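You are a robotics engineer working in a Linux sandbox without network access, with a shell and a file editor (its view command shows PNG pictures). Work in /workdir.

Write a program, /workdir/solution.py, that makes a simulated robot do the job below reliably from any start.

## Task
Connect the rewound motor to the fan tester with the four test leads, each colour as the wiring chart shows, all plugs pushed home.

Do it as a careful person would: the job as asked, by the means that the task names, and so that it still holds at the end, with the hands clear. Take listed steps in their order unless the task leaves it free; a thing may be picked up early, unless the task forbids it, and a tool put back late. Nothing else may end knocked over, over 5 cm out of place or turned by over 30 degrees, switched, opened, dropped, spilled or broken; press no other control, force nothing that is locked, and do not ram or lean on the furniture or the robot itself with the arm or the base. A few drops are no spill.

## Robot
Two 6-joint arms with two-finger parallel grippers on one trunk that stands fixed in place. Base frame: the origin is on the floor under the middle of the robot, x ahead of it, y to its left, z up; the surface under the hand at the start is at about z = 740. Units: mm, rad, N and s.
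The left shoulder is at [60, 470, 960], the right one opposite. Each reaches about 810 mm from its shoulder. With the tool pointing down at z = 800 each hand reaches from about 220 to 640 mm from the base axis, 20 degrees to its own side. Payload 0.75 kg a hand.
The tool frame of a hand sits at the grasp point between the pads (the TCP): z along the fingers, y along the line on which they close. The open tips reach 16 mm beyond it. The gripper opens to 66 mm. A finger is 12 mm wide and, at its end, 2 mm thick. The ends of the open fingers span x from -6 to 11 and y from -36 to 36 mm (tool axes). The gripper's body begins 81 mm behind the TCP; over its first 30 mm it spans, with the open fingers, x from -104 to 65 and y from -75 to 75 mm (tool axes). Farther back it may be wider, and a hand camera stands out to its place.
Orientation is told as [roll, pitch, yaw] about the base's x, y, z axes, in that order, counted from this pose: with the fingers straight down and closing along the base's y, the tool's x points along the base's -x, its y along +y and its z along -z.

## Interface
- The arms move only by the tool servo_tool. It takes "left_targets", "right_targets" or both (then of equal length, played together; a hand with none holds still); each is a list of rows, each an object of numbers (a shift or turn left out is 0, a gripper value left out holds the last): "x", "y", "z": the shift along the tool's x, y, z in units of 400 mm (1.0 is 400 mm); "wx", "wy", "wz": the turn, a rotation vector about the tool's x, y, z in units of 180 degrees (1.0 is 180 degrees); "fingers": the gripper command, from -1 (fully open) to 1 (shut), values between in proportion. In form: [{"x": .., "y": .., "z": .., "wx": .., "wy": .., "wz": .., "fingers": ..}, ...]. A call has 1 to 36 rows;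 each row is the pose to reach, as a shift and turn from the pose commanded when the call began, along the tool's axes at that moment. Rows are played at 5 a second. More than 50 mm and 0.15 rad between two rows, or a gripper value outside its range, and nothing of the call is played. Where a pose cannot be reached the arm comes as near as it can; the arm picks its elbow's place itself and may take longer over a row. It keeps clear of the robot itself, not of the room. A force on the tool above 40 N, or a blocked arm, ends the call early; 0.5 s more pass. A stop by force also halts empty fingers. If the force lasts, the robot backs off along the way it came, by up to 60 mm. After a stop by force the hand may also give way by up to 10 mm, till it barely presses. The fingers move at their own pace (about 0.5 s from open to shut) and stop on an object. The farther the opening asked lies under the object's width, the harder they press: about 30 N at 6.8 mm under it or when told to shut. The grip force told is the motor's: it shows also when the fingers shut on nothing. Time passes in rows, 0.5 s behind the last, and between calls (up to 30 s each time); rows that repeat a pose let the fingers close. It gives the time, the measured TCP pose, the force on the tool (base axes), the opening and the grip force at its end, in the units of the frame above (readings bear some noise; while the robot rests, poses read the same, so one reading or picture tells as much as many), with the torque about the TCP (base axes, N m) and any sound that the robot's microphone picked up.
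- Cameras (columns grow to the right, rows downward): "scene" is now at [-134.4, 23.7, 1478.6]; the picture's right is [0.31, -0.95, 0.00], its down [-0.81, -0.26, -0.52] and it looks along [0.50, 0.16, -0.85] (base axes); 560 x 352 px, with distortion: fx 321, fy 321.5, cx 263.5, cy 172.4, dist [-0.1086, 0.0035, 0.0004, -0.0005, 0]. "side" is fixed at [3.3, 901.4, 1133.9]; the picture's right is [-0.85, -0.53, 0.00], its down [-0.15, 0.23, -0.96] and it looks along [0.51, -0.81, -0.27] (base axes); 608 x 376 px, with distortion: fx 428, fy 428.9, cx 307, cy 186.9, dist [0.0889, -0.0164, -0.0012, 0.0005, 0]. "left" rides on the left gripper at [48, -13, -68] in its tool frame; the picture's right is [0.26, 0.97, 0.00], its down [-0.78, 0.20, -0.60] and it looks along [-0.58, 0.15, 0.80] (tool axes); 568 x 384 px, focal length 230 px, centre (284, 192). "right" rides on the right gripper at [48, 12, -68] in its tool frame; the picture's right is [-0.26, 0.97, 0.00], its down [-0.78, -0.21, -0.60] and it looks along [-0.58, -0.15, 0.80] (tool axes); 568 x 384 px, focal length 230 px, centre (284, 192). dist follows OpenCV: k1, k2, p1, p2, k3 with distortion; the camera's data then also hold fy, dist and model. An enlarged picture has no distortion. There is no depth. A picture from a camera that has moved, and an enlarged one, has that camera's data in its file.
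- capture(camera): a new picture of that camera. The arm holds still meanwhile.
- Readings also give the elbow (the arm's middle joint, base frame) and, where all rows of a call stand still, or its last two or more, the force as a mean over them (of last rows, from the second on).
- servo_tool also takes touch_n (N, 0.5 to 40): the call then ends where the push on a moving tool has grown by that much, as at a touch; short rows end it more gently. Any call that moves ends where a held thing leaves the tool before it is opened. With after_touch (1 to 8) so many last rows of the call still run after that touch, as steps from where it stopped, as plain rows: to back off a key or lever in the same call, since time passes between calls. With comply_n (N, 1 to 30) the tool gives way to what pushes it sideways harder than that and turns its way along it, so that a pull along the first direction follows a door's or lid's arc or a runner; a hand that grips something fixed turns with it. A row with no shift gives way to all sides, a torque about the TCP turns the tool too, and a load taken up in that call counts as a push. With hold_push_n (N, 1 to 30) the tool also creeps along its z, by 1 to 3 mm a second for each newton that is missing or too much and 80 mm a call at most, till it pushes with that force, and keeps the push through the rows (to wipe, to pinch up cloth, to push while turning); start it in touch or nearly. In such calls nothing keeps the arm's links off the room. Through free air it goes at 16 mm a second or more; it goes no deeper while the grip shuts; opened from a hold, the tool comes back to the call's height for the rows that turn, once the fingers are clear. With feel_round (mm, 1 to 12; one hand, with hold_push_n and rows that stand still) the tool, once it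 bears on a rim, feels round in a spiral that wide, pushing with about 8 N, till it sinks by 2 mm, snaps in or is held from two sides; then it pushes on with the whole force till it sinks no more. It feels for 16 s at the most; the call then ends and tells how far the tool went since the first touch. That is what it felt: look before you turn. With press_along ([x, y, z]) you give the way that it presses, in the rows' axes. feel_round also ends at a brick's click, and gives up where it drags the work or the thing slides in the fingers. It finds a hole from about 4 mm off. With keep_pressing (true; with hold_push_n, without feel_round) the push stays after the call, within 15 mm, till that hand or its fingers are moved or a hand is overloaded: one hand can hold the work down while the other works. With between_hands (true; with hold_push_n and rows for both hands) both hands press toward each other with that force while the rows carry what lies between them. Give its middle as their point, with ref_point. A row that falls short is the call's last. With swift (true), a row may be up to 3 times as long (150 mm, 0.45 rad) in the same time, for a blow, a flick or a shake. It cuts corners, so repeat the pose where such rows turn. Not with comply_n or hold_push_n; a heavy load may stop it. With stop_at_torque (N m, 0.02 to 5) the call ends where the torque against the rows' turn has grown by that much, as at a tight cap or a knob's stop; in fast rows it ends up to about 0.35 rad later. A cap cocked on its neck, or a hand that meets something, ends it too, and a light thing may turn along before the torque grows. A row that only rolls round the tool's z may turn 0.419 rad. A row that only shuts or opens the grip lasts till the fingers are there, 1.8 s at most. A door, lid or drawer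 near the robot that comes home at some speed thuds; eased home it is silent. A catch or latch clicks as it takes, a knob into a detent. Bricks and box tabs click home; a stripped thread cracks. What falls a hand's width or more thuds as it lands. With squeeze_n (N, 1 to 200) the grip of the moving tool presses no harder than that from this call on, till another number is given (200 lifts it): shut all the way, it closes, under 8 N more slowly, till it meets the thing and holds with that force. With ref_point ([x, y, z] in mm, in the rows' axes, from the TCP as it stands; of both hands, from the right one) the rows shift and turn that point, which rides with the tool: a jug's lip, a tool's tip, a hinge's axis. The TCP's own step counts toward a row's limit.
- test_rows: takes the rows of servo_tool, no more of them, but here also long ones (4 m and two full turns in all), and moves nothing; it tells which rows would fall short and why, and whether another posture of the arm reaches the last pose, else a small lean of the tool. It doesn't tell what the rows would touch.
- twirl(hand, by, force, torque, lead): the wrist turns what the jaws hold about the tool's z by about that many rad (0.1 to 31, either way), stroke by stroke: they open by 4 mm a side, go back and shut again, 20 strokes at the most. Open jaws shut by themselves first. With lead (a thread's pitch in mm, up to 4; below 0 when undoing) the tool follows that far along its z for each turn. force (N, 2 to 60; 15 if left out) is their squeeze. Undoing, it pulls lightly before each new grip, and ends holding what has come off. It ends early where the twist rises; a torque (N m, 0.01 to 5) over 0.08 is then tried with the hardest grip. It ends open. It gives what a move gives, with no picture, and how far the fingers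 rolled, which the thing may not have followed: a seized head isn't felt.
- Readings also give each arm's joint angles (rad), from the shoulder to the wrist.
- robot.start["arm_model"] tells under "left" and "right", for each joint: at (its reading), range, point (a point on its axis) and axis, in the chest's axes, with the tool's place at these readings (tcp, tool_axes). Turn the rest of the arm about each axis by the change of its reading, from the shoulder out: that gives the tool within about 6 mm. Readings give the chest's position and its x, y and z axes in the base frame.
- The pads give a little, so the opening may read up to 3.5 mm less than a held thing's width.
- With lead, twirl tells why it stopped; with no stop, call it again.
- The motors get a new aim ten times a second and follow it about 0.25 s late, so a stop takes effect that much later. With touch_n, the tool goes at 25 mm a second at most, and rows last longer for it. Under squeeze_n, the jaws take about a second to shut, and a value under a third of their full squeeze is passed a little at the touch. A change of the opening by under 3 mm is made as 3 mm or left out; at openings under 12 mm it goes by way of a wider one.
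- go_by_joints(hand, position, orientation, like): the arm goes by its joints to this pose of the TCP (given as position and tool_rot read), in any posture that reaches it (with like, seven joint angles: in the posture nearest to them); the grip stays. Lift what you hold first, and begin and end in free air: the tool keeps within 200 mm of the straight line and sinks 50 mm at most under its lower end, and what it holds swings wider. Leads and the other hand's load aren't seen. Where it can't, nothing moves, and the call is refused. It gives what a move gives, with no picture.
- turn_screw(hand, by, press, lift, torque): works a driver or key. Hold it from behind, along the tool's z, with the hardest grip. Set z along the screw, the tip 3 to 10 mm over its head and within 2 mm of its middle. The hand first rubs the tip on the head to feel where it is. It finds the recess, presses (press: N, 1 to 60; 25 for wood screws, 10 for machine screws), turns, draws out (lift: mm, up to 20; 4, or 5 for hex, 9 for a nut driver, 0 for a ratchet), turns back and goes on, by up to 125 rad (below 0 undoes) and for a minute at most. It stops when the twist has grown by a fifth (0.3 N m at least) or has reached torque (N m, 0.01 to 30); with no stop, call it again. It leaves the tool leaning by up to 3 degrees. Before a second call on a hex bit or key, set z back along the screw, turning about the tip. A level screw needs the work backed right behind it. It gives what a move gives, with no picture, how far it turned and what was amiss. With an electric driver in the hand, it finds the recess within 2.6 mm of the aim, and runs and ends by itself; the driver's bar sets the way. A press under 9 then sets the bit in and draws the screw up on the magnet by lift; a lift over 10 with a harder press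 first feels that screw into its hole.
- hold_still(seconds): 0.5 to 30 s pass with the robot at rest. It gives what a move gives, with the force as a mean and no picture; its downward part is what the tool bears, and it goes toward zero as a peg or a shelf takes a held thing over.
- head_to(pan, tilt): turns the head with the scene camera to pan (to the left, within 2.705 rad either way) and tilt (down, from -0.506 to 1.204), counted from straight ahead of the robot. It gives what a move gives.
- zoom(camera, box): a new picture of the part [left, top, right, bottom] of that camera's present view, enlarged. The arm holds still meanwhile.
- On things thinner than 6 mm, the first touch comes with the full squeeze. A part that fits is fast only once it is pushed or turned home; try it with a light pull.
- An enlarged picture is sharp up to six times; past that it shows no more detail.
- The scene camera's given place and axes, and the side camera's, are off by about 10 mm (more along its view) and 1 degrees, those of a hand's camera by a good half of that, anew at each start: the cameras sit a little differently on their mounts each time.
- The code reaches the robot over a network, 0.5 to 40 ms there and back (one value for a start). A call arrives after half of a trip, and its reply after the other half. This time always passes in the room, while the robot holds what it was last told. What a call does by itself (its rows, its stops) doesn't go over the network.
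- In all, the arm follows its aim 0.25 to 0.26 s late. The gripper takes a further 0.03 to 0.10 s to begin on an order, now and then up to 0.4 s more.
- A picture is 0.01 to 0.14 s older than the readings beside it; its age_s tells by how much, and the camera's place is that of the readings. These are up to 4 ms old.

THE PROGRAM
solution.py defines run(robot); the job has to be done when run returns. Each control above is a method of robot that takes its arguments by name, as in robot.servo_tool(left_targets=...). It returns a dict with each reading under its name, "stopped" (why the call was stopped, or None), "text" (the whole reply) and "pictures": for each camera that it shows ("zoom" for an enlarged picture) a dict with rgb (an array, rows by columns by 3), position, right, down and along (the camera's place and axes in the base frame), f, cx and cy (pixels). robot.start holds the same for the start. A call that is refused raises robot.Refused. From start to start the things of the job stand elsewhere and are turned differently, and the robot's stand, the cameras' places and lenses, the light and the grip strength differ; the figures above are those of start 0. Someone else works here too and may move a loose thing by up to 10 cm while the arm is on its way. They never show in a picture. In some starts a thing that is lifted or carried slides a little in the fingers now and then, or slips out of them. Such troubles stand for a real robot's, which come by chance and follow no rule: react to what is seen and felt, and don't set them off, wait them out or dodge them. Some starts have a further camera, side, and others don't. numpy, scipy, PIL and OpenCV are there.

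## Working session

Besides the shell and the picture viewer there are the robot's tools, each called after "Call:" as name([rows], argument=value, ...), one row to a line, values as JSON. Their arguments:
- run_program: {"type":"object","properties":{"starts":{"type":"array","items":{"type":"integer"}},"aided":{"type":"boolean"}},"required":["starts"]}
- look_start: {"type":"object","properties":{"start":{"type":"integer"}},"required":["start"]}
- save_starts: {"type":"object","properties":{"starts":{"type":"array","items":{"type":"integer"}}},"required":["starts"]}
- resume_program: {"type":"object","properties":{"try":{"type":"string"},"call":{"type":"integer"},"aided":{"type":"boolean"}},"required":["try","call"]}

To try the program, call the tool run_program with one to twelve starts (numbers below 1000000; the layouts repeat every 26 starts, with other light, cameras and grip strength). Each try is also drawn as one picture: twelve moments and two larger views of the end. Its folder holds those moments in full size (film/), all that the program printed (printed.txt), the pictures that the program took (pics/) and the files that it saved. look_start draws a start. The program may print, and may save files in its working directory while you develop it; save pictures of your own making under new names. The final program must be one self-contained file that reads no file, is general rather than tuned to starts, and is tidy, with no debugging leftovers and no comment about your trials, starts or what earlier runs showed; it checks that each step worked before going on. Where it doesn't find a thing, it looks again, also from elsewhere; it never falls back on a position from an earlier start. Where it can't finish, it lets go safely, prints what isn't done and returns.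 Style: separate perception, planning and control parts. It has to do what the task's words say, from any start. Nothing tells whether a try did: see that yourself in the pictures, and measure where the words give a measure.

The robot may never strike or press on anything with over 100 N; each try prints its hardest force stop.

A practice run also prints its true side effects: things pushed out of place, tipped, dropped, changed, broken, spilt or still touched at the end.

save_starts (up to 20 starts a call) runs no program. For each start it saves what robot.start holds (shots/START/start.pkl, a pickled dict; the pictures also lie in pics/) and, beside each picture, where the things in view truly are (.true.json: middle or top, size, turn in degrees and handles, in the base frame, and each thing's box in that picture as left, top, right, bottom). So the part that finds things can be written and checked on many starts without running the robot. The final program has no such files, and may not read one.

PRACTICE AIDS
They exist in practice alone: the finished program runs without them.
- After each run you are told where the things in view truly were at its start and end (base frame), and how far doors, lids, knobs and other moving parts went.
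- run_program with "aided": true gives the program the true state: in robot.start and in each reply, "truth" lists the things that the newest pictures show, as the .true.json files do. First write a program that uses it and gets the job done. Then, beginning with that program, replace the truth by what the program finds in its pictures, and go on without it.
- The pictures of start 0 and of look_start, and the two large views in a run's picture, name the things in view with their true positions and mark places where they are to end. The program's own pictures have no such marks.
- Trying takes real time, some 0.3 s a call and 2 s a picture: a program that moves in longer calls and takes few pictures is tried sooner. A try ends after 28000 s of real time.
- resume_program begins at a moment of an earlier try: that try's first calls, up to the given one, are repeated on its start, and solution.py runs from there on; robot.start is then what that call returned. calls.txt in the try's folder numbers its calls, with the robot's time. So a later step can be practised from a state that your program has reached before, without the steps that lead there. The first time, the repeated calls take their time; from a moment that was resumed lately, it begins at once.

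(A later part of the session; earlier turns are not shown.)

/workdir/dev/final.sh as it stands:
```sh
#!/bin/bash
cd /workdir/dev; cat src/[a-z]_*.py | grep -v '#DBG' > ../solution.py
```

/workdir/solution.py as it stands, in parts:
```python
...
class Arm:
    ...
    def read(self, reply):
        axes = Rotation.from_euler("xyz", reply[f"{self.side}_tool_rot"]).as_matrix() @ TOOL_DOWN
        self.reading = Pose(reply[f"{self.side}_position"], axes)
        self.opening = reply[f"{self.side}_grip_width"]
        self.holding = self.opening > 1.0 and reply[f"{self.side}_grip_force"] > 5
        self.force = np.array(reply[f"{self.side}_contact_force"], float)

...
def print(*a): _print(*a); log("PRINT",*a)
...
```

Call:
run_program(starts=[15600,15601,15602,15604,15606,15608,15609,15610,15612,15614,15616,15618])

```text
start 15600: the program ran to its end; ended at 849 s after 555 calls; force stops 0; side effects: none; picture: runs/077_start15600/film.png
truly, at the start (base frame, mm): yellow test lead middle [472.0, 235.0, 743.0]; yellow test plug middle [443.0, 498.0, 746.0], turned -48.0 degrees; yellow test plug middle [505.0, -28.0, 746.0], turned -42.0 degrees; black test lead middle [337.0, 149.0, 743.0]; black test plug middle [362.0, 409.0, 746.0], turned -102.0 degrees; black test plug middle [313.0, -109.0, 746.0], turned -33.0 degrees; red test lead middle [381.0, 112.0, 743.0]; red test plug middle [415.0, 383.0, 746.0], turned -129.0 degrees; red test plug middle [351.0, -158.0, 746.0], turned -26.0 degrees; blue test lead middle [478.0, 146.0, 743.0]; blue test plug middle [476.0, 406.0, 746.0], turned 172.0 degrees; blue test plug middle [471.0, -114.0, 746.0], turned 7.0 degrees; rewound motor middle [608.0, 296.0, 805.0], turned -82.0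 degrees; fan tester middle [626.0, 34.0, 815.0], turned -104.0 degrees; cabin fan rotor middle [387.0, -324.0, 754.0], turned -50.0 degrees
truly, at the end (base frame, mm): yellow test lead middle [422.0, 174.0, 761.0]; yellow test plug middle [532.0, 215.0, 788.0], turned -81.0 degrees; yellow test plug middle [543.0, 31.0, 788.0], turned 77.0 degrees; black test lead middle [411.0, 204.0, 762.0]; black test plug middle [519.0, 306.0, 788.0], turned 97.0 degrees; black test plug middle [566.0, 120.0, 788.0], turned 67.0 degrees; red test lead middle [414.0, 166.0, 758.0]; red test plug middle [513.0, 351.0, 788.0], turned -79.0 degrees; red test plug middle [533.0, -14.0, 788.0], turned 77.0 degrees; blue test lead middle [413.0, 168.0, 761.0]; blue test plug middle [525.0, 260.0, 788.0], turned 96.0 degrees; blue test plug middle [555.0, 75.0, 788.0], turned 78.0 degrees; knurled thumb screw middle [342.0, -472.0, 757.0], turned -90.0 degrees; knurled thumb screw middle [388.0, -472.0, 757.0], turned -90.0 degrees; cabin fan rotor middle [387.0, -324.0, 754.0], turned -50.0 degrees; cabin fan rear guard middle [570.0, -410.0, 762.0], turned -78.0 degrees
All eight plugs are home, as the wiring chart shows.

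start 15601: the program ran to its end; ended at 866 s after 566 calls; force stops 0; side effects: none; picture: runs/077_start15601/film.png
truly, at the start (base frame, mm): yellow test lead middle [335.0, 129.0, 743.0]; yellow test plug middle [382.0, 397.0, 746.0], turned 25.0 degrees; yellow test plug middle [280.0, -137.0, 746.0], turned 39.0 degrees; black test lead middle [325.0, 114.0, 745.0]; black test plug middle [323.0, 373.0, 746.0], turned -144.0 degrees; black test plug middle [320.0, -143.0, 746.0], turned -46.0 degrees; red test lead middle [371.0, 0.0, 743.0]; red test plug middle [379.0, 272.0, 746.0], turned -163.0 degrees; red test plug middle [379.0, -270.0, 746.0], turned -1.0 degrees; blue test lead middle [433.0, -51.0, 743.0]; blue test plug middle [399.0, 207.0, 746.0], turned -144.0 degrees; blue test plug middle [469.0, -308.0, 746.0], turned -10.0 degrees; fan tester middle [533.0, -48.0, 815.0], turned -91.0 degrees; rewound motor middle [558.0, 204.0, 805.0], turned -75.0 degrees; cabin fan rotor middle [337.0, -424.0, 754.0], turned -50.0 degrees
truly, at the end (base frame, mm): yellow test lead middle [348.0, 62.0, 762.0]; yellow test plug middle [492.0, 116.0, 788.0], turned -75.0 degrees; yellow test plug middle [454.0, -69.0, 788.0], turned -92.0 degrees; black test lead middle [336.0, 112.0, 764.0]; black test plug middle [468.0, 205.0, 789.0], turned 112.0 degrees; black test plug middle [456.0, 23.0, 788.0], turned 89.0 degrees; red test lead middle [352.0, 58.0, 756.0]; red test plug middle [456.0, 249.0, 788.0], turned 104.0 degrees; red test plug middle [453.0, -115.0, 788.0], turned -93.0 degrees; blue test lead middle [346.0, 39.0, 759.0]; blue test plug middle [480.0, 161.0, 788.0], turned -74.0 degrees; blue test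 plug middle [455.0, -23.0, 788.0], turned 91.0 degrees; knurled thumb screw middle [338.0, -572.0, 757.0], turned -90.0 degrees; knurled thumb screw middle [292.0, -572.0, 757.0], turned -90.0 degrees; cabin fan rotor middle [337.0, -424.0, 754.0], turned -50.0 degrees; cabin fan rear guard middle [520.0, -510.0, 762.0], turned -78.0 degrees
All eight plugs are home, as the wiring chart shows.

start 15602: the program ran to its end; ended at 806 s after 538 calls; force stops 0; side effects: none; picture: runs/077_start15602/film.png
truly, at the start (base frame, mm): yellow test lead middle [271.0, 111.0, 743.0]; yellow test plug middle [246.0, 382.0, 746.0], turned -20.0 degrees; yellow test plug middle [295.0, -159.0, 746.0], turned -27.0 degrees; black test lead middle [347.0, 186.0, 743.0]; black test plug middle [364.0, 446.0, 746.0], turned 34.0 degrees; black test plug middle [320.0, -71.0, 746.0], turned 18.0 degrees; red test lead middle [344.0, 94.0, 743.0]; red test plug middle [310.0, 361.0, 746.0], turned -29.0 degrees; red test plug middle [356.0, -173.0, 746.0], turned -23.0 degrees; blue test lead middle [450.0, 85.0, 743.0]; blue test plug middle [424.0, 344.0, 746.0], turned -145.0 degrees; blue test plug middle [478.0, -173.0, 746.0], turned -12.0 degrees; fan tester middle [577.0, -27.0, 815.0], turned -88.0 degrees; cabin fan rotor middle [337.0, -374.0, 754.0], turned -50.0 degrees; rewound motor middle [558.0, 225.0, 805.0], turned -91.0 degrees
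truly, at the end (base frame, mm): yellow test lead middle [350.0, 53.0, 761.0]; yellow test plug middle [471.0, 158.0, 788.0], turned -90.0 degrees; yellow test plug middle [499.0, -53.0, 788.0], turned -85.0 degrees; black test lead middle [358.0, 146.0, 760.0]; black test plug middle [473.0, 250.0, 788.0], turned -90.0 degrees; black test plug middle [495.0, 39.0, 788.0], turned 93.0 degrees; red test lead middle [387.0, 94.0, 760.0]; red test plug middle [473.0, 295.0, 788.0], turned -82.0 degrees; red test plug middle [501.0, -99.0, 788.0], turned -90.0 degrees; blue test lead middle [376.0, 92.0, 758.0]; blue test plug middle [471.0, 204.0, 788.0], turned -89.0 degrees; blue test plug middle [497.0, -7.0, 788.0], turned -88.0 degrees; knurled thumb screw middle [338.0, -522.0, 757.0], turned -90.0 degrees; knurled thumb screw middle [292.0, -522.0, 757.0], turned -90.0 degrees; cabin fan rotor middle [337.0, -374.0, 754.0], turned -50.0 degrees; cabin fan rear guard middle [520.0, -460.0, 762.0], turned -78.0 degrees
All eight plugs are home, as the wiring chart shows.

start 15604: the program ran to its end; ended at 958 s after 626 calls; force stops 0; side effects: none; picture: runs/077_start15604/film.png
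truly, at the start (base frame, mm): yellow test lead middle [338.0, 211.0, 743.0]; yellow test plug middle [373.0, 481.0, 746.0], turned -33.0 degrees; yellow test plug middle [304.0, -58.0, 746.0], turned -40.0 degrees; black test lead middle [390.0, 99.0, 743.0]; black test plug middle [389.0, 360.0, 746.0], turned -96.0 degrees; black test plug middle [393.0, -160.0, 746.0], turned -27.0 degrees; red test lead middle [416.0, 162.0, 743.0]; red test plug middle [408.0, 435.0, 746.0], turned -119.0 degrees; red test plug middle [426.0, -109.0, 746.0], turned -22.0 degrees; blue test lead middle [504.0, 85.0, 743.0]; blue test plug middle [456.0, 341.0, 746.0], turned -140.0 degrees; blue test plug middle [555.0, -170.0, 746.0], turned -7.0 degrees; rewound motor middle [601.0, 267.0, 805.0], turned -84.0 degrees; fan tester middle [621.0, 27.0, 815.0], turned -98.0 degrees; cabin fan rotor middle [387.0, -324.0, 754.0], turned -50.0 degrees
truly, at the end (base frame, mm): yellow test lead middle [394.0, 117.0, 761.0]; yellow test plug middle [521.0, 190.0, 788.0], turned -83.0 degrees; yellow test plug middle [540.0, 16.0, 788.0], turned 82.0 degrees; black test lead middle [401.0, 194.0, 763.0]; black test plug middle [512.0, 281.0, 788.0], turned -82.0 degrees; black test plug middle [552.0, 107.0, 788.0], turned 84.0 degrees; red test lead middle [411.0, 144.0, 757.0]; red test plug middle [508.0, 327.0, 788.0], turned -82.0 degrees; red test plug middle [532.0, -30.0, 788.0], turned -101.0 degrees; blue test lead middle [405.0, 137.0, 760.0]; blue test plug middle [517.0, 236.0, 788.0], turned -83.0 degrees; blue test plug middle [547.0, 61.0, 788.0], turned 83.0 degrees; knurled thumb screw middle [342.0, -472.0, 757.0], turned -90.0 degrees; knurled thumb screw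 middle [388.0, -472.0, 757.0], turned -90.0 degrees; cabin fan rotor middle [387.0, -324.0, 754.0], turned -50.0 degrees; cabin fan rear guard middle [570.0, -410.0, 762.0], turned -78.0 degrees
All eight plugs are home, as the wiring chart shows.

start 15606: the program ran to its end; ended at 904 s after 600 calls; force stops 0; side effects: none; picture: runs/077_start15606/film.png
truly, at the start (base frame, mm): yellow test lead middle [379.0, 145.0, 743.0]; yellow test plug middle [427.0, 413.0, 746.0], turned -36.0 degrees; yellow test plug middle [331.0, -123.0, 746.0], turned -43.0 degrees; black test lead middle [505.0, 158.0, 743.0]; black test plug middle [543.0, 415.0, 746.0], turned -107.0 degrees; black test plug middle [454.0, -94.0, 746.0], turned 178.0 degrees; red test lead middle [442.0, 22.0, 743.0]; red test plug middle [449.0, 294.0, 746.0], turned -127.0 degrees; red test plug middle [443.0, -249.0, 746.0], turned -38.0 degrees; blue test lead middle [495.0, 18.0, 743.0]; blue test plug middle [493.0, 274.0, 746.0], turned -133.0 degrees; blue test plug middle [503.0, -240.0, 746.0], turned -21.0 degrees; fan tester middle [580.0, -60.0, 815.0], turned -93.0 degrees; rewound motor middle [605.0, 182.0, 805.0], turned -97.0 degrees; cabin fan rotor middle [387.0, -424.0, 754.0], turned -50.0 degrees
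truly, at the end (base frame, mm): yellow test lead middle [380.0, 53.0, 758.0]; yellow test plug middle [511.0, 125.0, 788.0], turned -97.0 degrees; yellow test plug middle [500.0, -79.0, 788.0], turned -94.0 degrees; black test lead middle [400.0, 149.0, 759.0]; black test plug middle [522.0, 216.0, 789.0], turned -104.0 degrees; black test plug middle [504.0, 13.0, 788.0], turned 88.0 degrees; red test lead middle [418.0, 77.0, 758.0]; red test plug middle [529.0, 262.0, 788.0], turned -96.0 degrees; red test plug middle [499.0, -125.0, 788.0], turned -95.0 degrees; blue test lead middle [383.0, 74.0, 759.0]; blue test plug middle [517.0, 170.0, 788.0], turned -96.0 degrees; blue test plug middle [502.0, -33.0, 788.0], turned -94.0 degrees; knurled thumb screw middle [342.0, -572.0, 757.0], turned -90.0 degrees; knurled thumb screw middle [388.0, -572.0, 757.0], turned -90.0 degrees; cabin fan rotor middle [387.0, -424.0, 754.0], turned -50.0 degrees; cabin fan rear guard middle [570.0, -510.0, 762.0], turned -78.0 degrees
Setback: the fingers did not get astride the blue plug.
All eight plugs are home, as the wiring chart shows.

start 15608: the program ran to its end; ended at 1011 s after 694 calls; force stops 0; side effects: none; picture: runs/077_start15608/film.png
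truly, at the start (base frame, mm): yellow test lead middle [247.0, 47.0, 743.0]; yellow test plug middle [252.0, 319.0, 746.0], turned -27.0 degrees; yellow test plug middle [242.0, -225.0, 746.0], turned -33.0 degrees; black test lead middle [298.0, 52.0, 743.0]; black test plug middle [319.0, 312.0, 746.0], turned -100.0 degrees; black test plug middle [279.0, -207.0, 746.0], turned -32.0 degrees; red test lead middle [399.0, 137.0, 743.0]; red test plug middle [397.0, 409.0, 746.0], turned -109.0 degrees; red test plug middle [403.0, -133.0, 746.0], turned -1.0 degrees; blue test lead middle [364.0, 59.0, 743.0]; blue test plug middle [446.0, 298.0, 746.0], turned -158.0 degrees; blue test plug middle [337.0, -197.0, 746.0], turned -46.0 degrees; rewound motor middle [565.0, 212.0, 805.0], turned -79.0 degrees; fan tester middle [550.0, -46.0, 815.0], turned -104.0 degrees; cabin fan rotor middle [337.0, -374.0, 754.0], turned -50.0 degrees
truly, at the end (base frame, mm): yellow test lead middle [343.0, 51.0, 762.0]; yellow test plug middle [493.0, 128.0, 788.0], turned -78.0 degrees; yellow test plug middle [467.0, -54.0, 788.0], turned -99.0 degrees; black test lead middle [350.0, 138.0, 762.0]; black test plug middle [475.0, 218.0, 788.0], turned 99.0 degrees; black test plug middle [486.0, 36.0, 788.0], turned 79.0 degrees; red test lead middle [352.0, 88.0, 758.0]; red test plug middle [466.0, 263.0, 788.0], turned -76.0 degrees; red test plug middle [457.0, -98.0, 788.0], turned 81.0 degrees; blue test lead middle [352.0, 96.0, 761.0]; blue test plug middle [484.0, 173.0, 788.0], turned 99.0 degrees; blue test plug middle [477.0, -9.0, 788.0], turned -112.0 degrees; knurled thumb screw middle [292.0, -522.0, 757.0], turned -90.0 degrees; knurled thumb screw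 middle [338.0, -522.0, 757.0], turned -90.0 degrees; cabin fan rotor middle [337.0, -374.0, 754.0], turned -50.0 degrees; cabin fan rear guard middle [520.0, -460.0, 762.0], turned -78.0 degrees
All eight plugs are home, as the wiring chart shows.

start 15609: the program ran to its end; ended at 807 s after 535 calls; force stops 0; side effects: none; picture: runs/077_start15609/film.png
truly, at the start (base frame, mm): yellow test lead middle [223.0, 33.0, 743.0]; yellow test plug middle [212.0, 304.0, 746.0], turned -23.0 degrees; yellow test plug middle [233.0, -239.0, 746.0], turned -30.0 degrees; black test lead middle [307.0, -45.0, 744.0]; black test plug middle [296.0, 210.0, 746.0], turned -101.0 degrees; black test plug middle [300.0, -297.0, 746.0], turned -35.0 degrees; red test lead middle [292.0, 16.0, 743.0]; red test plug middle [313.0, 285.0, 746.0], turned -110.0 degrees; red test plug middle [269.0, -248.0, 746.0], turned -71.0 degrees; blue test lead middle [419.0, -77.0, 743.0]; blue test plug middle [366.0, 178.0, 746.0], turned -139.0 degrees; blue test plug middle [476.0, -330.0, 746.0], turned -5.0 degrees; fan tester middle [528.0, -116.0, 815.0], turned -92.0 degrees; rewound motor middle [527.0, 141.0, 805.0], turned -89.0 degrees; wiring chart middle [725.0, -85.0, 928.0], turned -91.0 degrees; cabin fan rotor middle [287.0, -474.0, 754.0], turned -50.0 degrees
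truly, at the end (base frame, mm): yellow test lead middle [309.0, -26.0, 761.0]; yellow test plug middle [442.0, 71.0, 788.0], turned -92.0 degrees; yellow test plug middle [449.0, -136.0, 788.0], turned -93.0 degrees; black test lead middle [318.0, 60.0, 760.0]; black test plug middle [440.0, 163.0, 788.0], turned -88.0 degrees; black test plug middle [452.0, -44.0, 788.0], turned -94.0 degrees; red test lead middle [348.0, 14.0, 757.0]; red test plug middle [440.0, 209.0, 788.0], turned -87.0 degrees; red test plug middle [447.0, -182.0, 788.0], turned -93.0 degrees; blue test lead middle [320.0, 13.0, 758.0]; blue test plug middle [440.0, 117.0, 788.0], turned -88.0 degrees; blue test plug middle [450.0, -90.0, 788.0], turned -94.0 degrees; knurled thumb screw middle [288.0, -622.0, 757.0], turned -90.0 degrees; cabin fan rotor middle [287.0, -474.0, 754.0], turned -50.0 degrees; knurled thumb screw middle [242.0, -622.0, 757.0], turned -90.0 degrees; cabin fan rear guard middle [470.0, -560.0, 762.0], turned -78.0 degrees
All eight plugs are home, as the wiring chart shows.

start 15610: the program ran to its end; ended at 933 s after 622 calls; force stops 0; side effects: none; picture: runs/077_start15610/film.png
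truly, at the start (base frame, mm): yellow test lead middle [297.0, 197.0, 743.0]; yellow test plug middle [294.0, 469.0, 746.0], turned -25.0 degrees; yellow test plug middle [301.0, -75.0, 746.0], turned -32.0 degrees; black test lead middle [328.0, 57.0, 743.0]; black test plug middle [347.0, 317.0, 746.0], turned -100.0 degrees; black test plug middle [310.0, -202.0, 746.0], turned -32.0 degrees; red test lead middle [396.0, 124.0, 743.0]; red test plug middle [401.0, 397.0, 746.0], turned -121.0 degrees; red test plug middle [394.0, -147.0, 746.0], turned -24.0 degrees; blue test lead middle [481.0, 44.0, 743.0]; blue test plug middle [426.0, 298.0, 746.0], turned -139.0 degrees; blue test plug middle [539.0, -209.0, 746.0], turned -5.0 degrees; fan tester middle [588.0, -11.0, 815.0], turned -86.0 degrees; rewound motor middle [571.0, 236.0, 805.0], turned -79.0 degrees; cabin fan rotor middle [337.0, -374.0, 754.0], turned -50.0 degrees
truly, at the end (base frame, mm): yellow test lead middle [368.0, 50.0, 762.0]; yellow test plug middle [498.0, 154.0, 788.0], turned -83.0 degrees; yellow test plug middle [512.0, -40.0, 788.0], turned -87.0 degrees; black test lead middle [365.0, 131.0, 762.0]; black test plug middle [481.0, 244.0, 788.0], turned -77.0 degrees; black test plug middle [504.0, 52.0, 788.0], turned 95.0 degrees; red test lead middle [395.0, 88.0, 757.0]; red test plug middle [474.0, 290.0, 788.0], turned -77.0 degrees; red test plug middle [515.0, -86.0, 788.0], turned -87.0 degrees; blue test lead middle [372.0, 96.0, 759.0]; blue test plug middle [490.0, 199.0, 788.0], turned -79.0 degrees; blue test plug middle [508.0, 6.0, 788.0], turned -87.0 degrees; knurled thumb screw middle [338.0, -522.0, 757.0], turned -90.0 degrees; knurled thumb screw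 middle [292.0, -522.0, 757.0], turned -90.0 degrees; cabin fan rotor middle [337.0, -374.0, 754.0], turned -50.0 degrees; cabin fan rear guard middle [520.0, -460.0, 762.0], turned -78.0 degrees
All eight plugs are home, as the wiring chart shows.

start 15612: the program ran to its end; ended at 908 s after 621 calls; force stops 0; side effects: none; picture: runs/077_start15612/film.png
truly, at the start (base frame, mm): yellow test lead middle [291.0, 76.0, 743.0]; yellow test plug middle [282.0, 348.0, 746.0], turned -23.0 degrees; yellow test plug middle [301.0, -196.0, 746.0], turned -30.0 degrees; black test lead middle [352.0, 2.0, 743.0]; black test plug middle [349.0, 262.0, 746.0], turned -95.0 degrees; black test plug middle [356.0, -258.0, 746.0], turned -27.0 degrees; red test lead middle [388.0, 128.0, 743.0]; red test plug middle [380.0, 401.0, 746.0], turned -119.0 degrees; red test plug middle [399.0, -142.0, 746.0], turned -22.0 degrees; blue test lead middle [449.0, 18.0, 743.0]; blue test plug middle [431.0, 278.0, 746.0], turned -147.0 degrees; blue test plug middle [471.0, -241.0, 746.0], turned -13.0 degrees; rewound motor middle [559.0, 168.0, 805.0], turned -74.0 degrees; fan tester middle [539.0, -79.0, 815.0], turned -88.0 degrees
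truly, at the end (base frame, mm): yellow test lead middle [340.0, -5.0, 763.0]; yellow test plug middle [493.0, 82.0, 788.0], turned -77.0 degrees; yellow test plug middle [460.0, -105.0, 788.0], turned 94.0 degrees; black test lead middle [335.0, 69.0, 761.0]; black test plug middle [470.0, 171.0, 788.0], turned -74.0 degrees; black test plug middle [458.0, -13.0, 788.0], turned -90.0 degrees; red test lead middle [354.0, 25.0, 756.0]; red test plug middle [458.0, 216.0, 788.0], turned -74.0 degrees; red test plug middle [462.0, -151.0, 788.0], turned -90.0 degrees; blue test lead middle [343.0, 31.0, 759.0]; blue test plug middle [481.0, 127.0, 788.0], turned -75.0 degrees; blue test plug middle [460.0, -59.0, 788.0], turned -90.0 degrees; knurled thumb screw middle [292.0, -572.0, 757.0], turned -90.0 degrees; knurled thumb screw middle [338.0, -572.0, 757.0], turned -90.0 degrees; cabin fan rotor middle [337.0, -424.0, 754.0], turned -50.0 degrees; cabin fan rear guard middle [520.0, -510.0, 762.0], turned -78.0 degrees
All eight plugs are home, as the wiring chart shows.

start 15614: the program ran to its end; ended at 866 s after 570 calls; force stops 0; side effects: none; picture: runs/077_start15614/film.png
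truly, at the start (base frame, mm): yellow test lead middle [271.0, 167.0, 743.0]; yellow test plug middle [279.0, 438.0, 746.0], turned -27.0 degrees; yellow test plug middle [262.0, -105.0, 746.0], turned -34.0 degrees; black test lead middle [367.0, 40.0, 744.0]; black test plug middle [354.0, 296.0, 746.0], turned -30.0 degrees; black test plug middle [352.0, -211.0, 746.0], turned 175.0 degrees; red test lead middle [381.0, 137.0, 742.0]; red test plug middle [364.0, 408.0, 746.0], turned -119.0 degrees; red test plug middle [401.0, -131.0, 746.0], turned 46.0 degrees; blue test lead middle [364.0, 52.0, 744.0]; blue test plug middle [420.0, 306.0, 746.0], turned -83.0 degrees; blue test plug middle [316.0, -203.0, 746.0], turned -75.0 degrees; rewound motor middle [576.0, 239.0, 805.0], turned -88.0 degrees; fan tester middle [571.0, -14.0, 815.0], turned -82.0 degrees; cabin fan rotor middle [337.0, -374.0, 754.0], turned -50.0 degrees
truly, at the end (base frame, mm): yellow test lead middle [359.0, 59.0, 760.0]; yellow test plug middle [491.0, 167.0, 788.0], turned -86.0 degrees; yellow test plug middle [497.0, -43.0, 788.0], turned -85.0 degrees; black test lead middle [361.0, 144.0, 760.0]; black test plug middle [488.0, 259.0, 788.0], turned -87.0 degrees; black test plug middle [485.0, 48.0, 788.0], turned -89.0 degrees; red test lead middle [404.0, 102.0, 756.0]; red test plug middle [487.0, 305.0, 788.0], turned -85.0 degrees; red test plug middle [501.0, -89.0, 788.0], turned -85.0 degrees; blue test lead middle [367.0, 100.0, 759.0]; blue test plug middle [490.0, 213.0, 788.0], turned -85.0 degrees; blue test plug middle [492.0, 3.0, 788.0], turned -85.0 degrees; knurled thumb screw middle [338.0, -522.0, 757.0], turned -90.0 degrees; knurled thumb screw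 middle [292.0, -522.0, 757.0], turned -90.0 degrees; cabin fan rotor middle [337.0, -374.0, 754.0], turned -50.0 degrees; cabin fan rear guard middle [520.0, -460.0, 762.0], turned -78.0 degrees
All eight plugs are home, as the wiring chart shows.

start 15616: the program ran to its end; ended at 839 s after 544 calls; force stops 0; side effects: none; picture: runs/077_start15616/film.png
truly, at the start (base frame, mm): yellow test lead middle [248.0, 92.0, 743.0]; yellow test plug middle [252.0, 364.0, 746.0], turned -26.0 degrees; yellow test plug middle [245.0, -180.0, 746.0], turned -33.0 degrees; black test lead middle [407.0, 56.0, 743.0]; black test plug middle [342.0, 309.0, 746.0], turned 0.0 degrees; black test plug middle [479.0, -192.0, 747.0], turned -72.0 degrees; red test lead middle [462.0, 4.0, 743.0]; red test plug middle [452.0, 277.0, 746.0], turned -122.0 degrees; red test plug middle [474.0, -267.0, 746.0], turned 27.0 degrees; blue test lead middle [357.0, 50.0, 743.0]; blue test plug middle [419.0, 303.0, 746.0], turned 174.0 degrees; blue test plug middle [323.0, -205.0, 746.0], turned -12.0 degrees; rewound motor middle [578.0, 211.0, 805.0], turned -92.0 degrees; fan tester middle [590.0, -26.0, 815.0], turned -94.0 degrees; cabin fan rotor middle [337.0, -374.0, 754.0], turned -50.0 degrees; wiring chart middle [779.0, 100.0, 928.0], turned -90.0 degrees
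truly, at the end (base frame, mm): yellow test lead middle [364.0, 60.0, 761.0]; yellow test plug middle [490.0, 145.0, 788.0], turned -90.0 degrees; yellow test plug middle [511.0, -44.0, 788.0], turned -94.0 degrees; black test lead middle [448.0, 118.0, 758.0]; black test plug middle [493.0, 237.0, 788.0], turned -90.0 degrees; black test plug middle [517.0, 48.0, 788.0], turned 87.0 degrees; red test lead middle [400.0, 96.0, 756.0]; red test plug middle [494.0, 283.0, 788.0], turned -89.0 degrees; red test plug middle [508.0, -90.0, 788.0], turned -95.0 degrees; blue test lead middle [374.0, 97.0, 759.0]; blue test plug middle [491.0, 191.0, 788.0], turned -90.0 degrees; blue test plug middle [513.0, 2.0, 788.0], turned -95.0 degrees; knurled thumb screw middle [338.0, -522.0, 757.0], turned -90.0 degrees; knurled thumb screw middle [292.0, -522.0, 757.0], turned -90.0 degrees; cabin fan rotor middle [337.0, -374.0, 754.0], turned -50.0 degrees; cabin fan rear guard middle [520.0, -460.0, 762.0], turned -78.0 degrees
All eight plugs are home, as the wiring chart shows.

start 15618: the program ran to its end; ended at 796 s after 540 calls; force stops 0; side effects: none; picture: runs/077_start15618/film.png
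truly, at the start (base frame, mm): yellow test lead middle [358.0, 157.0, 743.0]; yellow test plug middle [414.0, 420.0, 746.0], turned -66.0 degrees; yellow test plug middle [307.0, -102.0, 746.0], turned -159.0 degrees; black test lead middle [354.0, 8.0, 743.0]; black test plug middle [411.0, 256.0, 746.0], turned -114.0 degrees; black test plug middle [328.0, -245.0, 746.0], turned -71.0 degrees; red test lead middle [404.0, 12.0, 743.0]; red test plug middle [438.0, 283.0, 746.0], turned -131.0 degrees; red test plug middle [374.0, -257.0, 746.0], turned -23.0 degrees; blue test lead middle [478.0, 15.0, 743.0]; blue test plug middle [482.0, 276.0, 746.0], turned -152.0 degrees; blue test plug middle [477.0, -244.0, 746.0], turned -18.0 degrees; rewound motor middle [597.0, 190.0, 805.0], turned -80.0 degrees; fan tester middle [582.0, -71.0, 815.0], turned -87.0 degrees
truly, at the end (base frame, mm): yellow test lead middle [384.0, 25.0, 763.0]; yellow test plug middle [523.0, 108.0, 788.0], turned -80.0 degrees; yellow test plug middle [505.0, -99.0, 788.0], turned -83.0 degrees; black test lead middle [379.0, 66.0, 761.0]; black test plug middle [508.0, 199.0, 788.0], turned 98.0 degrees; black test plug middle [499.0, -7.0, 788.0], turned 101.0 degrees; red test lead middle [409.0, 42.0, 756.0]; red test plug middle [500.0, 244.0, 788.0], turned 99.0 degrees; red test plug middle [507.0, -145.0, 788.0], turned -88.0 degrees; blue test lead middle [386.0, 36.0, 759.0]; blue test plug middle [516.0, 153.0, 788.0], turned -79.0 degrees; blue test plug middle [502.0, -53.0, 788.0], turned -88.0 degrees; knurled thumb screw middle [342.0, -572.0, 757.0], turned -90.0 degrees; knurled thumb screw middle [388.0, -572.0, 757.0], turned -90.0 degrees; cabin fan rotor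 middle [387.0, -424.0, 754.0], turned -50.0 degrees; cabin fan rear guard middle [570.0, -510.0, 762.0], turned -78.0 degrees
All eight plugs are home, as the wiring chart shows.
```

```bash
cd /workdir/dev; for d in ../runs/077_*; do echo $d snaps $(grep -c "heard.*snap" $d/log.txt) other $(grep "heard" $d/log.txt | grep -vc snap) stops $(grep -c stopped $d/log.txt); done; python3 summ.py 077 | cut -c1-170 | grep -v "SNAP" | head -70; grep -h "^lying" ../runs/077_start15609/log.txt | head -4; grep -c "MISSED" ../runs/077_*/log.txt
```

```text
../runs/077_start15600 snaps 8 other 0 stops 0
../runs/077_start15601 snaps 8 other 0 stops 0
../runs/077_start15602 snaps 8 other 0 stops 0
../runs/077_start15604 snaps 8 other 0 stops 0
../runs/077_start15606 snaps 8 other 0 stops 0
../runs/077_start15608 snaps 8 other 0 stops 0
../runs/077_start15609 snaps 8 other 0 stops 0
../runs/077_start15610 snaps 8 other 0 stops 0
../runs/077_start15612 snaps 8 other 0 stops 0
../runs/077_start15614 snaps 8 other 0 stops 0
../runs/077_start15616 snaps 8 other 0 stops 0
../runs/077_start15618 snaps 8 other 0 stops 0
== 077_start15600
  blu/t r t15 r0 s180 TOW0 @173 a(-2 2 -0) sw13 w12 lay aside ([400.  -60.  746.5] -87.65)
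== 077_start15601
== 077_start15602
== 077_start15604
  blu/t r t15 r-10 s180 TOW0 @191 a(-1 -1 0) sw12 w12 lay aside ([385.  -80.  746.5] -66.50)
  bla/t l t30 r15 s0 @416
  bla/t r t15 r0 s0 TOW0 @420 a(1 -1 1) sw13 w12 lay aside ([385.  -80.  746.5] -76.53)
== 077_start15606
  blu/t r t-30 r0 s0 TOW28 @173 a(0 2 6) a(0 1 6) a(0 1 5) <<Setback: the fingers did not get astride the blue plug.>>
  blu/t r t35 r-5 s180 TOW0 @214 a(-1 2 2) sw13 w12 lay aside ([ 400.  -200.   746.5] -81.58)
== 077_start15608
  bla/t r t15 r0 s0 TOW0 @523 a(2 -0 1) sw12 w12 lay aside ([ 343.  -100.   746.5] -93.42)
== 077_start15609
  blu/t r t-30 r5 s0 TOW28 @115 a(-0 -0 2) sw2 w2 lay aside ([ 366.  -260.   746.5] -66.76)
== 077_start15610
  blu/t r t15 r-15 s180 TOW0 @179 a(1 2 -0) sw13 w12 lay aside ([ 443.  -200.   746.5] -70.97)
  bla/t r t15 r0 s0 TOW0 @402 a(-3 2 -0) sw13 w12 lay aside ([ 343.  -100.   746.5] -94.65)
== 077_start15612
  blu/t r t35 r0 s180 TOW0 @125 a(-0 3 1) sw13 w12 lay aside ([ 409.  -240.   746.5] -69.34)
== 077_start15614
  bla/t l t30 r5 s0 @172
== 077_start15616
  bla/t r t15 r-10 s180 TOW0 @112 a(-1 1 -0) sw12 w12 lay aside ([377.  -80.  746.5] -70.60)
== 077_start15618
lying black ((1.28 [ 309.  -295.5] -93.50) (1.25 [301.5 206. ] 94.00) (0.81 [ 281.5 -402.5] -166.00))
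lying blue ((1.28 [371. 173.] 98.00) (1.27 [ 484.5 -329. ] -74.50))
lying yellow ((1.30 [ 242.  -239.5] -84.00))
lying red ((1.30 [ 278.5 -247. ] -86.00) (1.29 [317.5 278.5] 86.50))
../runs/077_start15600/log.txt:0
../runs/077_start15601/log.txt:0
../runs/077_start15602/log.txt:0
../runs/077_start15604/log.txt:1
../runs/077_start15606/log.txt:0
../runs/077_start15608/log.txt:3
../runs/077_start15609/log.txt:0
../runs/077_start15610/log.txt:0
../runs/077_start15612/log.txt:1
../runs/077_start15614/log.txt:1
../runs/077_start15616/log.txt:0
../runs/077_start15618/log.txt:1
```

View /workdir/runs/077_start15608/film.png

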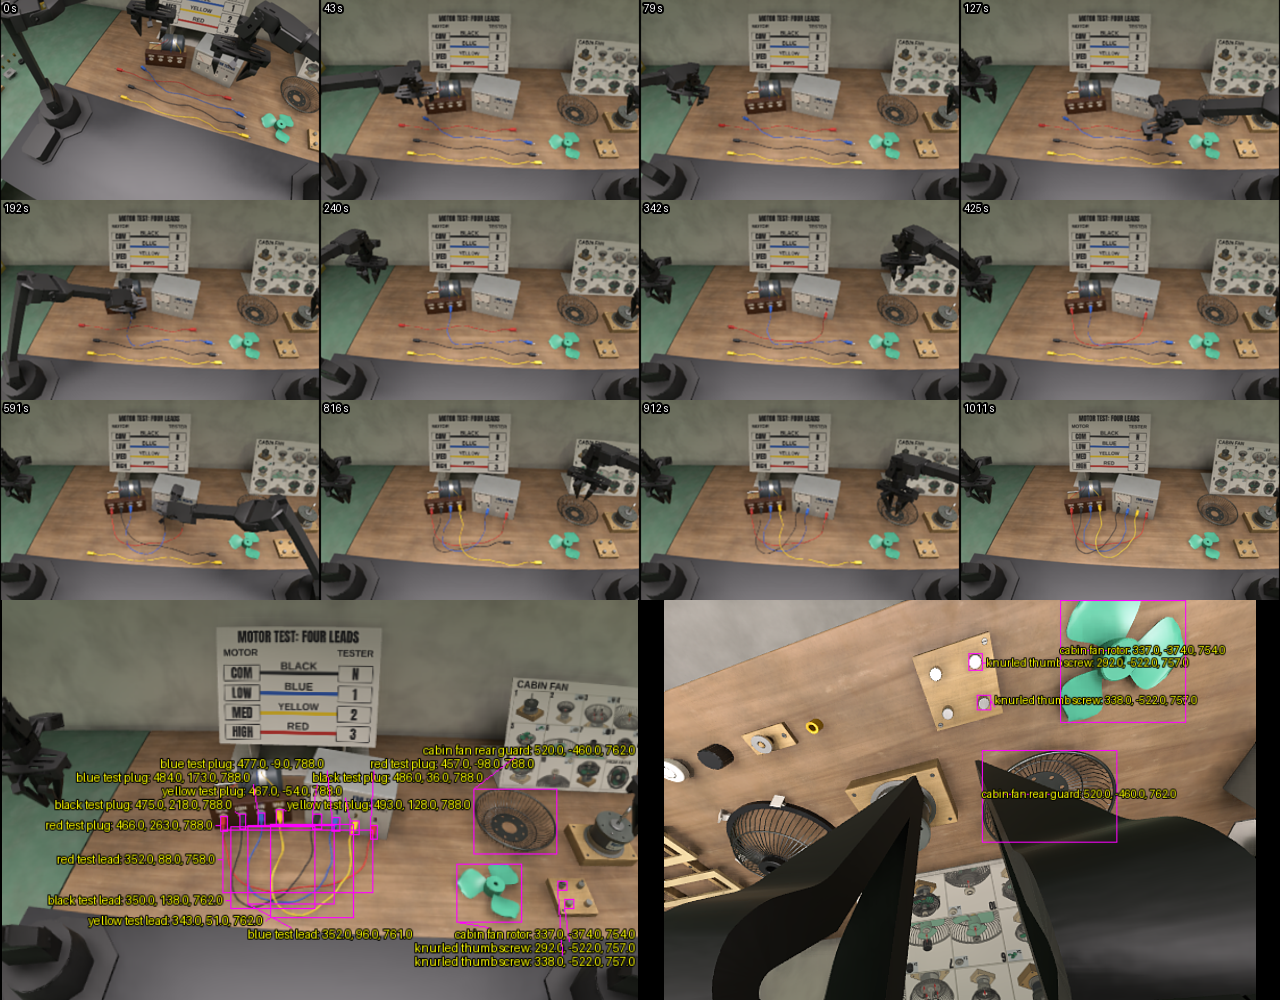

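```bash
cd /workdir/dev; cp -r src src_077; ./final.sh; cd ..; wc -l solution.py; awk 'length>120{print FILENAME": "FNR}' solution.py; grep -n -i -E "dbg|log\(|trace|truth|open\(|pickle|start [0-9]|trial[s ]|earlier|TODO" solution.py; python3 -m pyflakes solution.py 2>&1 | head; python3 - <<'E'
import ast,re,collections
s=open('solution.py').read(); t=ast.parse(s)
names=collections.Counter(re.findall(r'[A-Za-z_]\w*',s))
defs=set()
for n in ast.walk(t):
    if isinstance(n,(ast.FunctionDef,ast.ClassDef)): defs.add(n.name)
    if isinstance(n,ast.Name) and isinstance(n.ctx,ast.Store): defs.add(n.id)
    if isinstance(n,ast.Attribute) and isinstance(n.ctx,ast.Store): defs.add(n.attr)
    if isinstance(n,ast.alias): defs.add((n.asname or n.name))
print('once only:',[d for d in defs if names[d]<2])
# unused locals and arguments
for f in ast.walk(t):
    if isinstance(f,ast.FunctionDef):
        st={n.id for n in ast.walk(f) if isinstance(n,ast.Name) and isinstance(n.ctx,ast.Store)}|{a.arg for a in f.args.args}
        ld={n.id for n in ast.walk(f) if isinstance(n,ast.Name) and isinstance(n.ctx,ast.Load)}
        u=st-ld-{'_','self'}
        if u: print(f.name,u)
print(sorted(((f.end_lineno-f.lineno+1,f.name) for f in ast.walk(t) if isinstance(f,ast.FunctionDef)),reverse=True)[:8])
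E
grep -n "#" solution.py | grep -v "=====" | head -50
```

```text
2162 solution.py
301:            return np.concatenate([((view.project(trial @ points) - found) * normals).sum(1)
360:    logs = np.log(blurred(view.rgb, 0.8) + 4)
363:    woody = (warm > 0.08) & (warm < 0.55) & (cool < -0.08) & (cool > -0.6) & (coarse[..., 1] > np.log(45))
365:    usual = np.median(coarse[woody], 0) if woody.sum() > 100 else np.log((140, 108, 82))
518:        image = image / 2 + np.log(blurred(view.rgb, 0.9) + 6) @ np.float32((-150, 0, 150))
626:    light = np.log(blurred(view.rgb[..., 0], 0.7) + 4)
679:        best = max((best_at(*trial) for trial in grid(depths, rolls) + best[2:]), key=lambda match: match[0])
1531:        trial = replace(grasp, ahead=grasp.ahead + shift)
python3.13: No module named pyflakes
once only: ['__getattr__', '__matmul__']
find_socket_rows {'score'}
[(33, 'fit_outline'), (26, 'find_chart_bars'), (22, 'search_edges'), (22, 'play'), (22, 'lead_tasks'), (22, 'colour_mask'), (22, 'calibrate_hand_camera'), (21, 'plan_layover')]
18:# Geometry and the shapes of things
23:SIDES = {"left": 1, "right": -1}  # each with the sign of its y
26:# A plug's frame: origin in the middle of its square body, x toward the pin, z up.
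30:PROUD_DEPTH = 10.0  # about so far the pin is in when a plug has not snapped home
32:# A panel's frame: origin on its face amid the sockets, x into the panel, y to the left, z up.
37:SIGHT_BIAS = (-1.6, 0.0, 1.1)  # where a held pin truly is, from where the hand's camera puts it
39:# The instruments behind their panels, as blocks: from x, to x, half width, height over the bench.
142:# Perception: pictures and outline fitting
351:# Perception: plugs
354:# Weights of red, green and blue that make each plug stand out from wood, shadow and panels.
585:# Perception: socket panels
761:# Perception: the wiring chart
840:# Planning: the arms' kinematics
846:JOINT_FRICTION = np.array([0.003, 0.012, 0.007, 0.0055, 0.008, 0.0045])  # as the bend that it holds
847:JOINT_STIFFNESS = np.array([60e3, 250e3, 270e3, 25e3, 70e3, 10e3])  # N mm to a radian
849:# The usual errors: of the joints' readings, of the head's view of the bench, of a panel's pose as a hand sees it.
920:# Planning: grasps, approaches and routes
1275:# Control: cameras and arms
1490:# Control: taking a plug and putting it into a socket
1790:# The job
1873:    # ---- moving about
1911:    # ---- looking
2021:    # ---- choosing
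2069:    # ---- connecting
```

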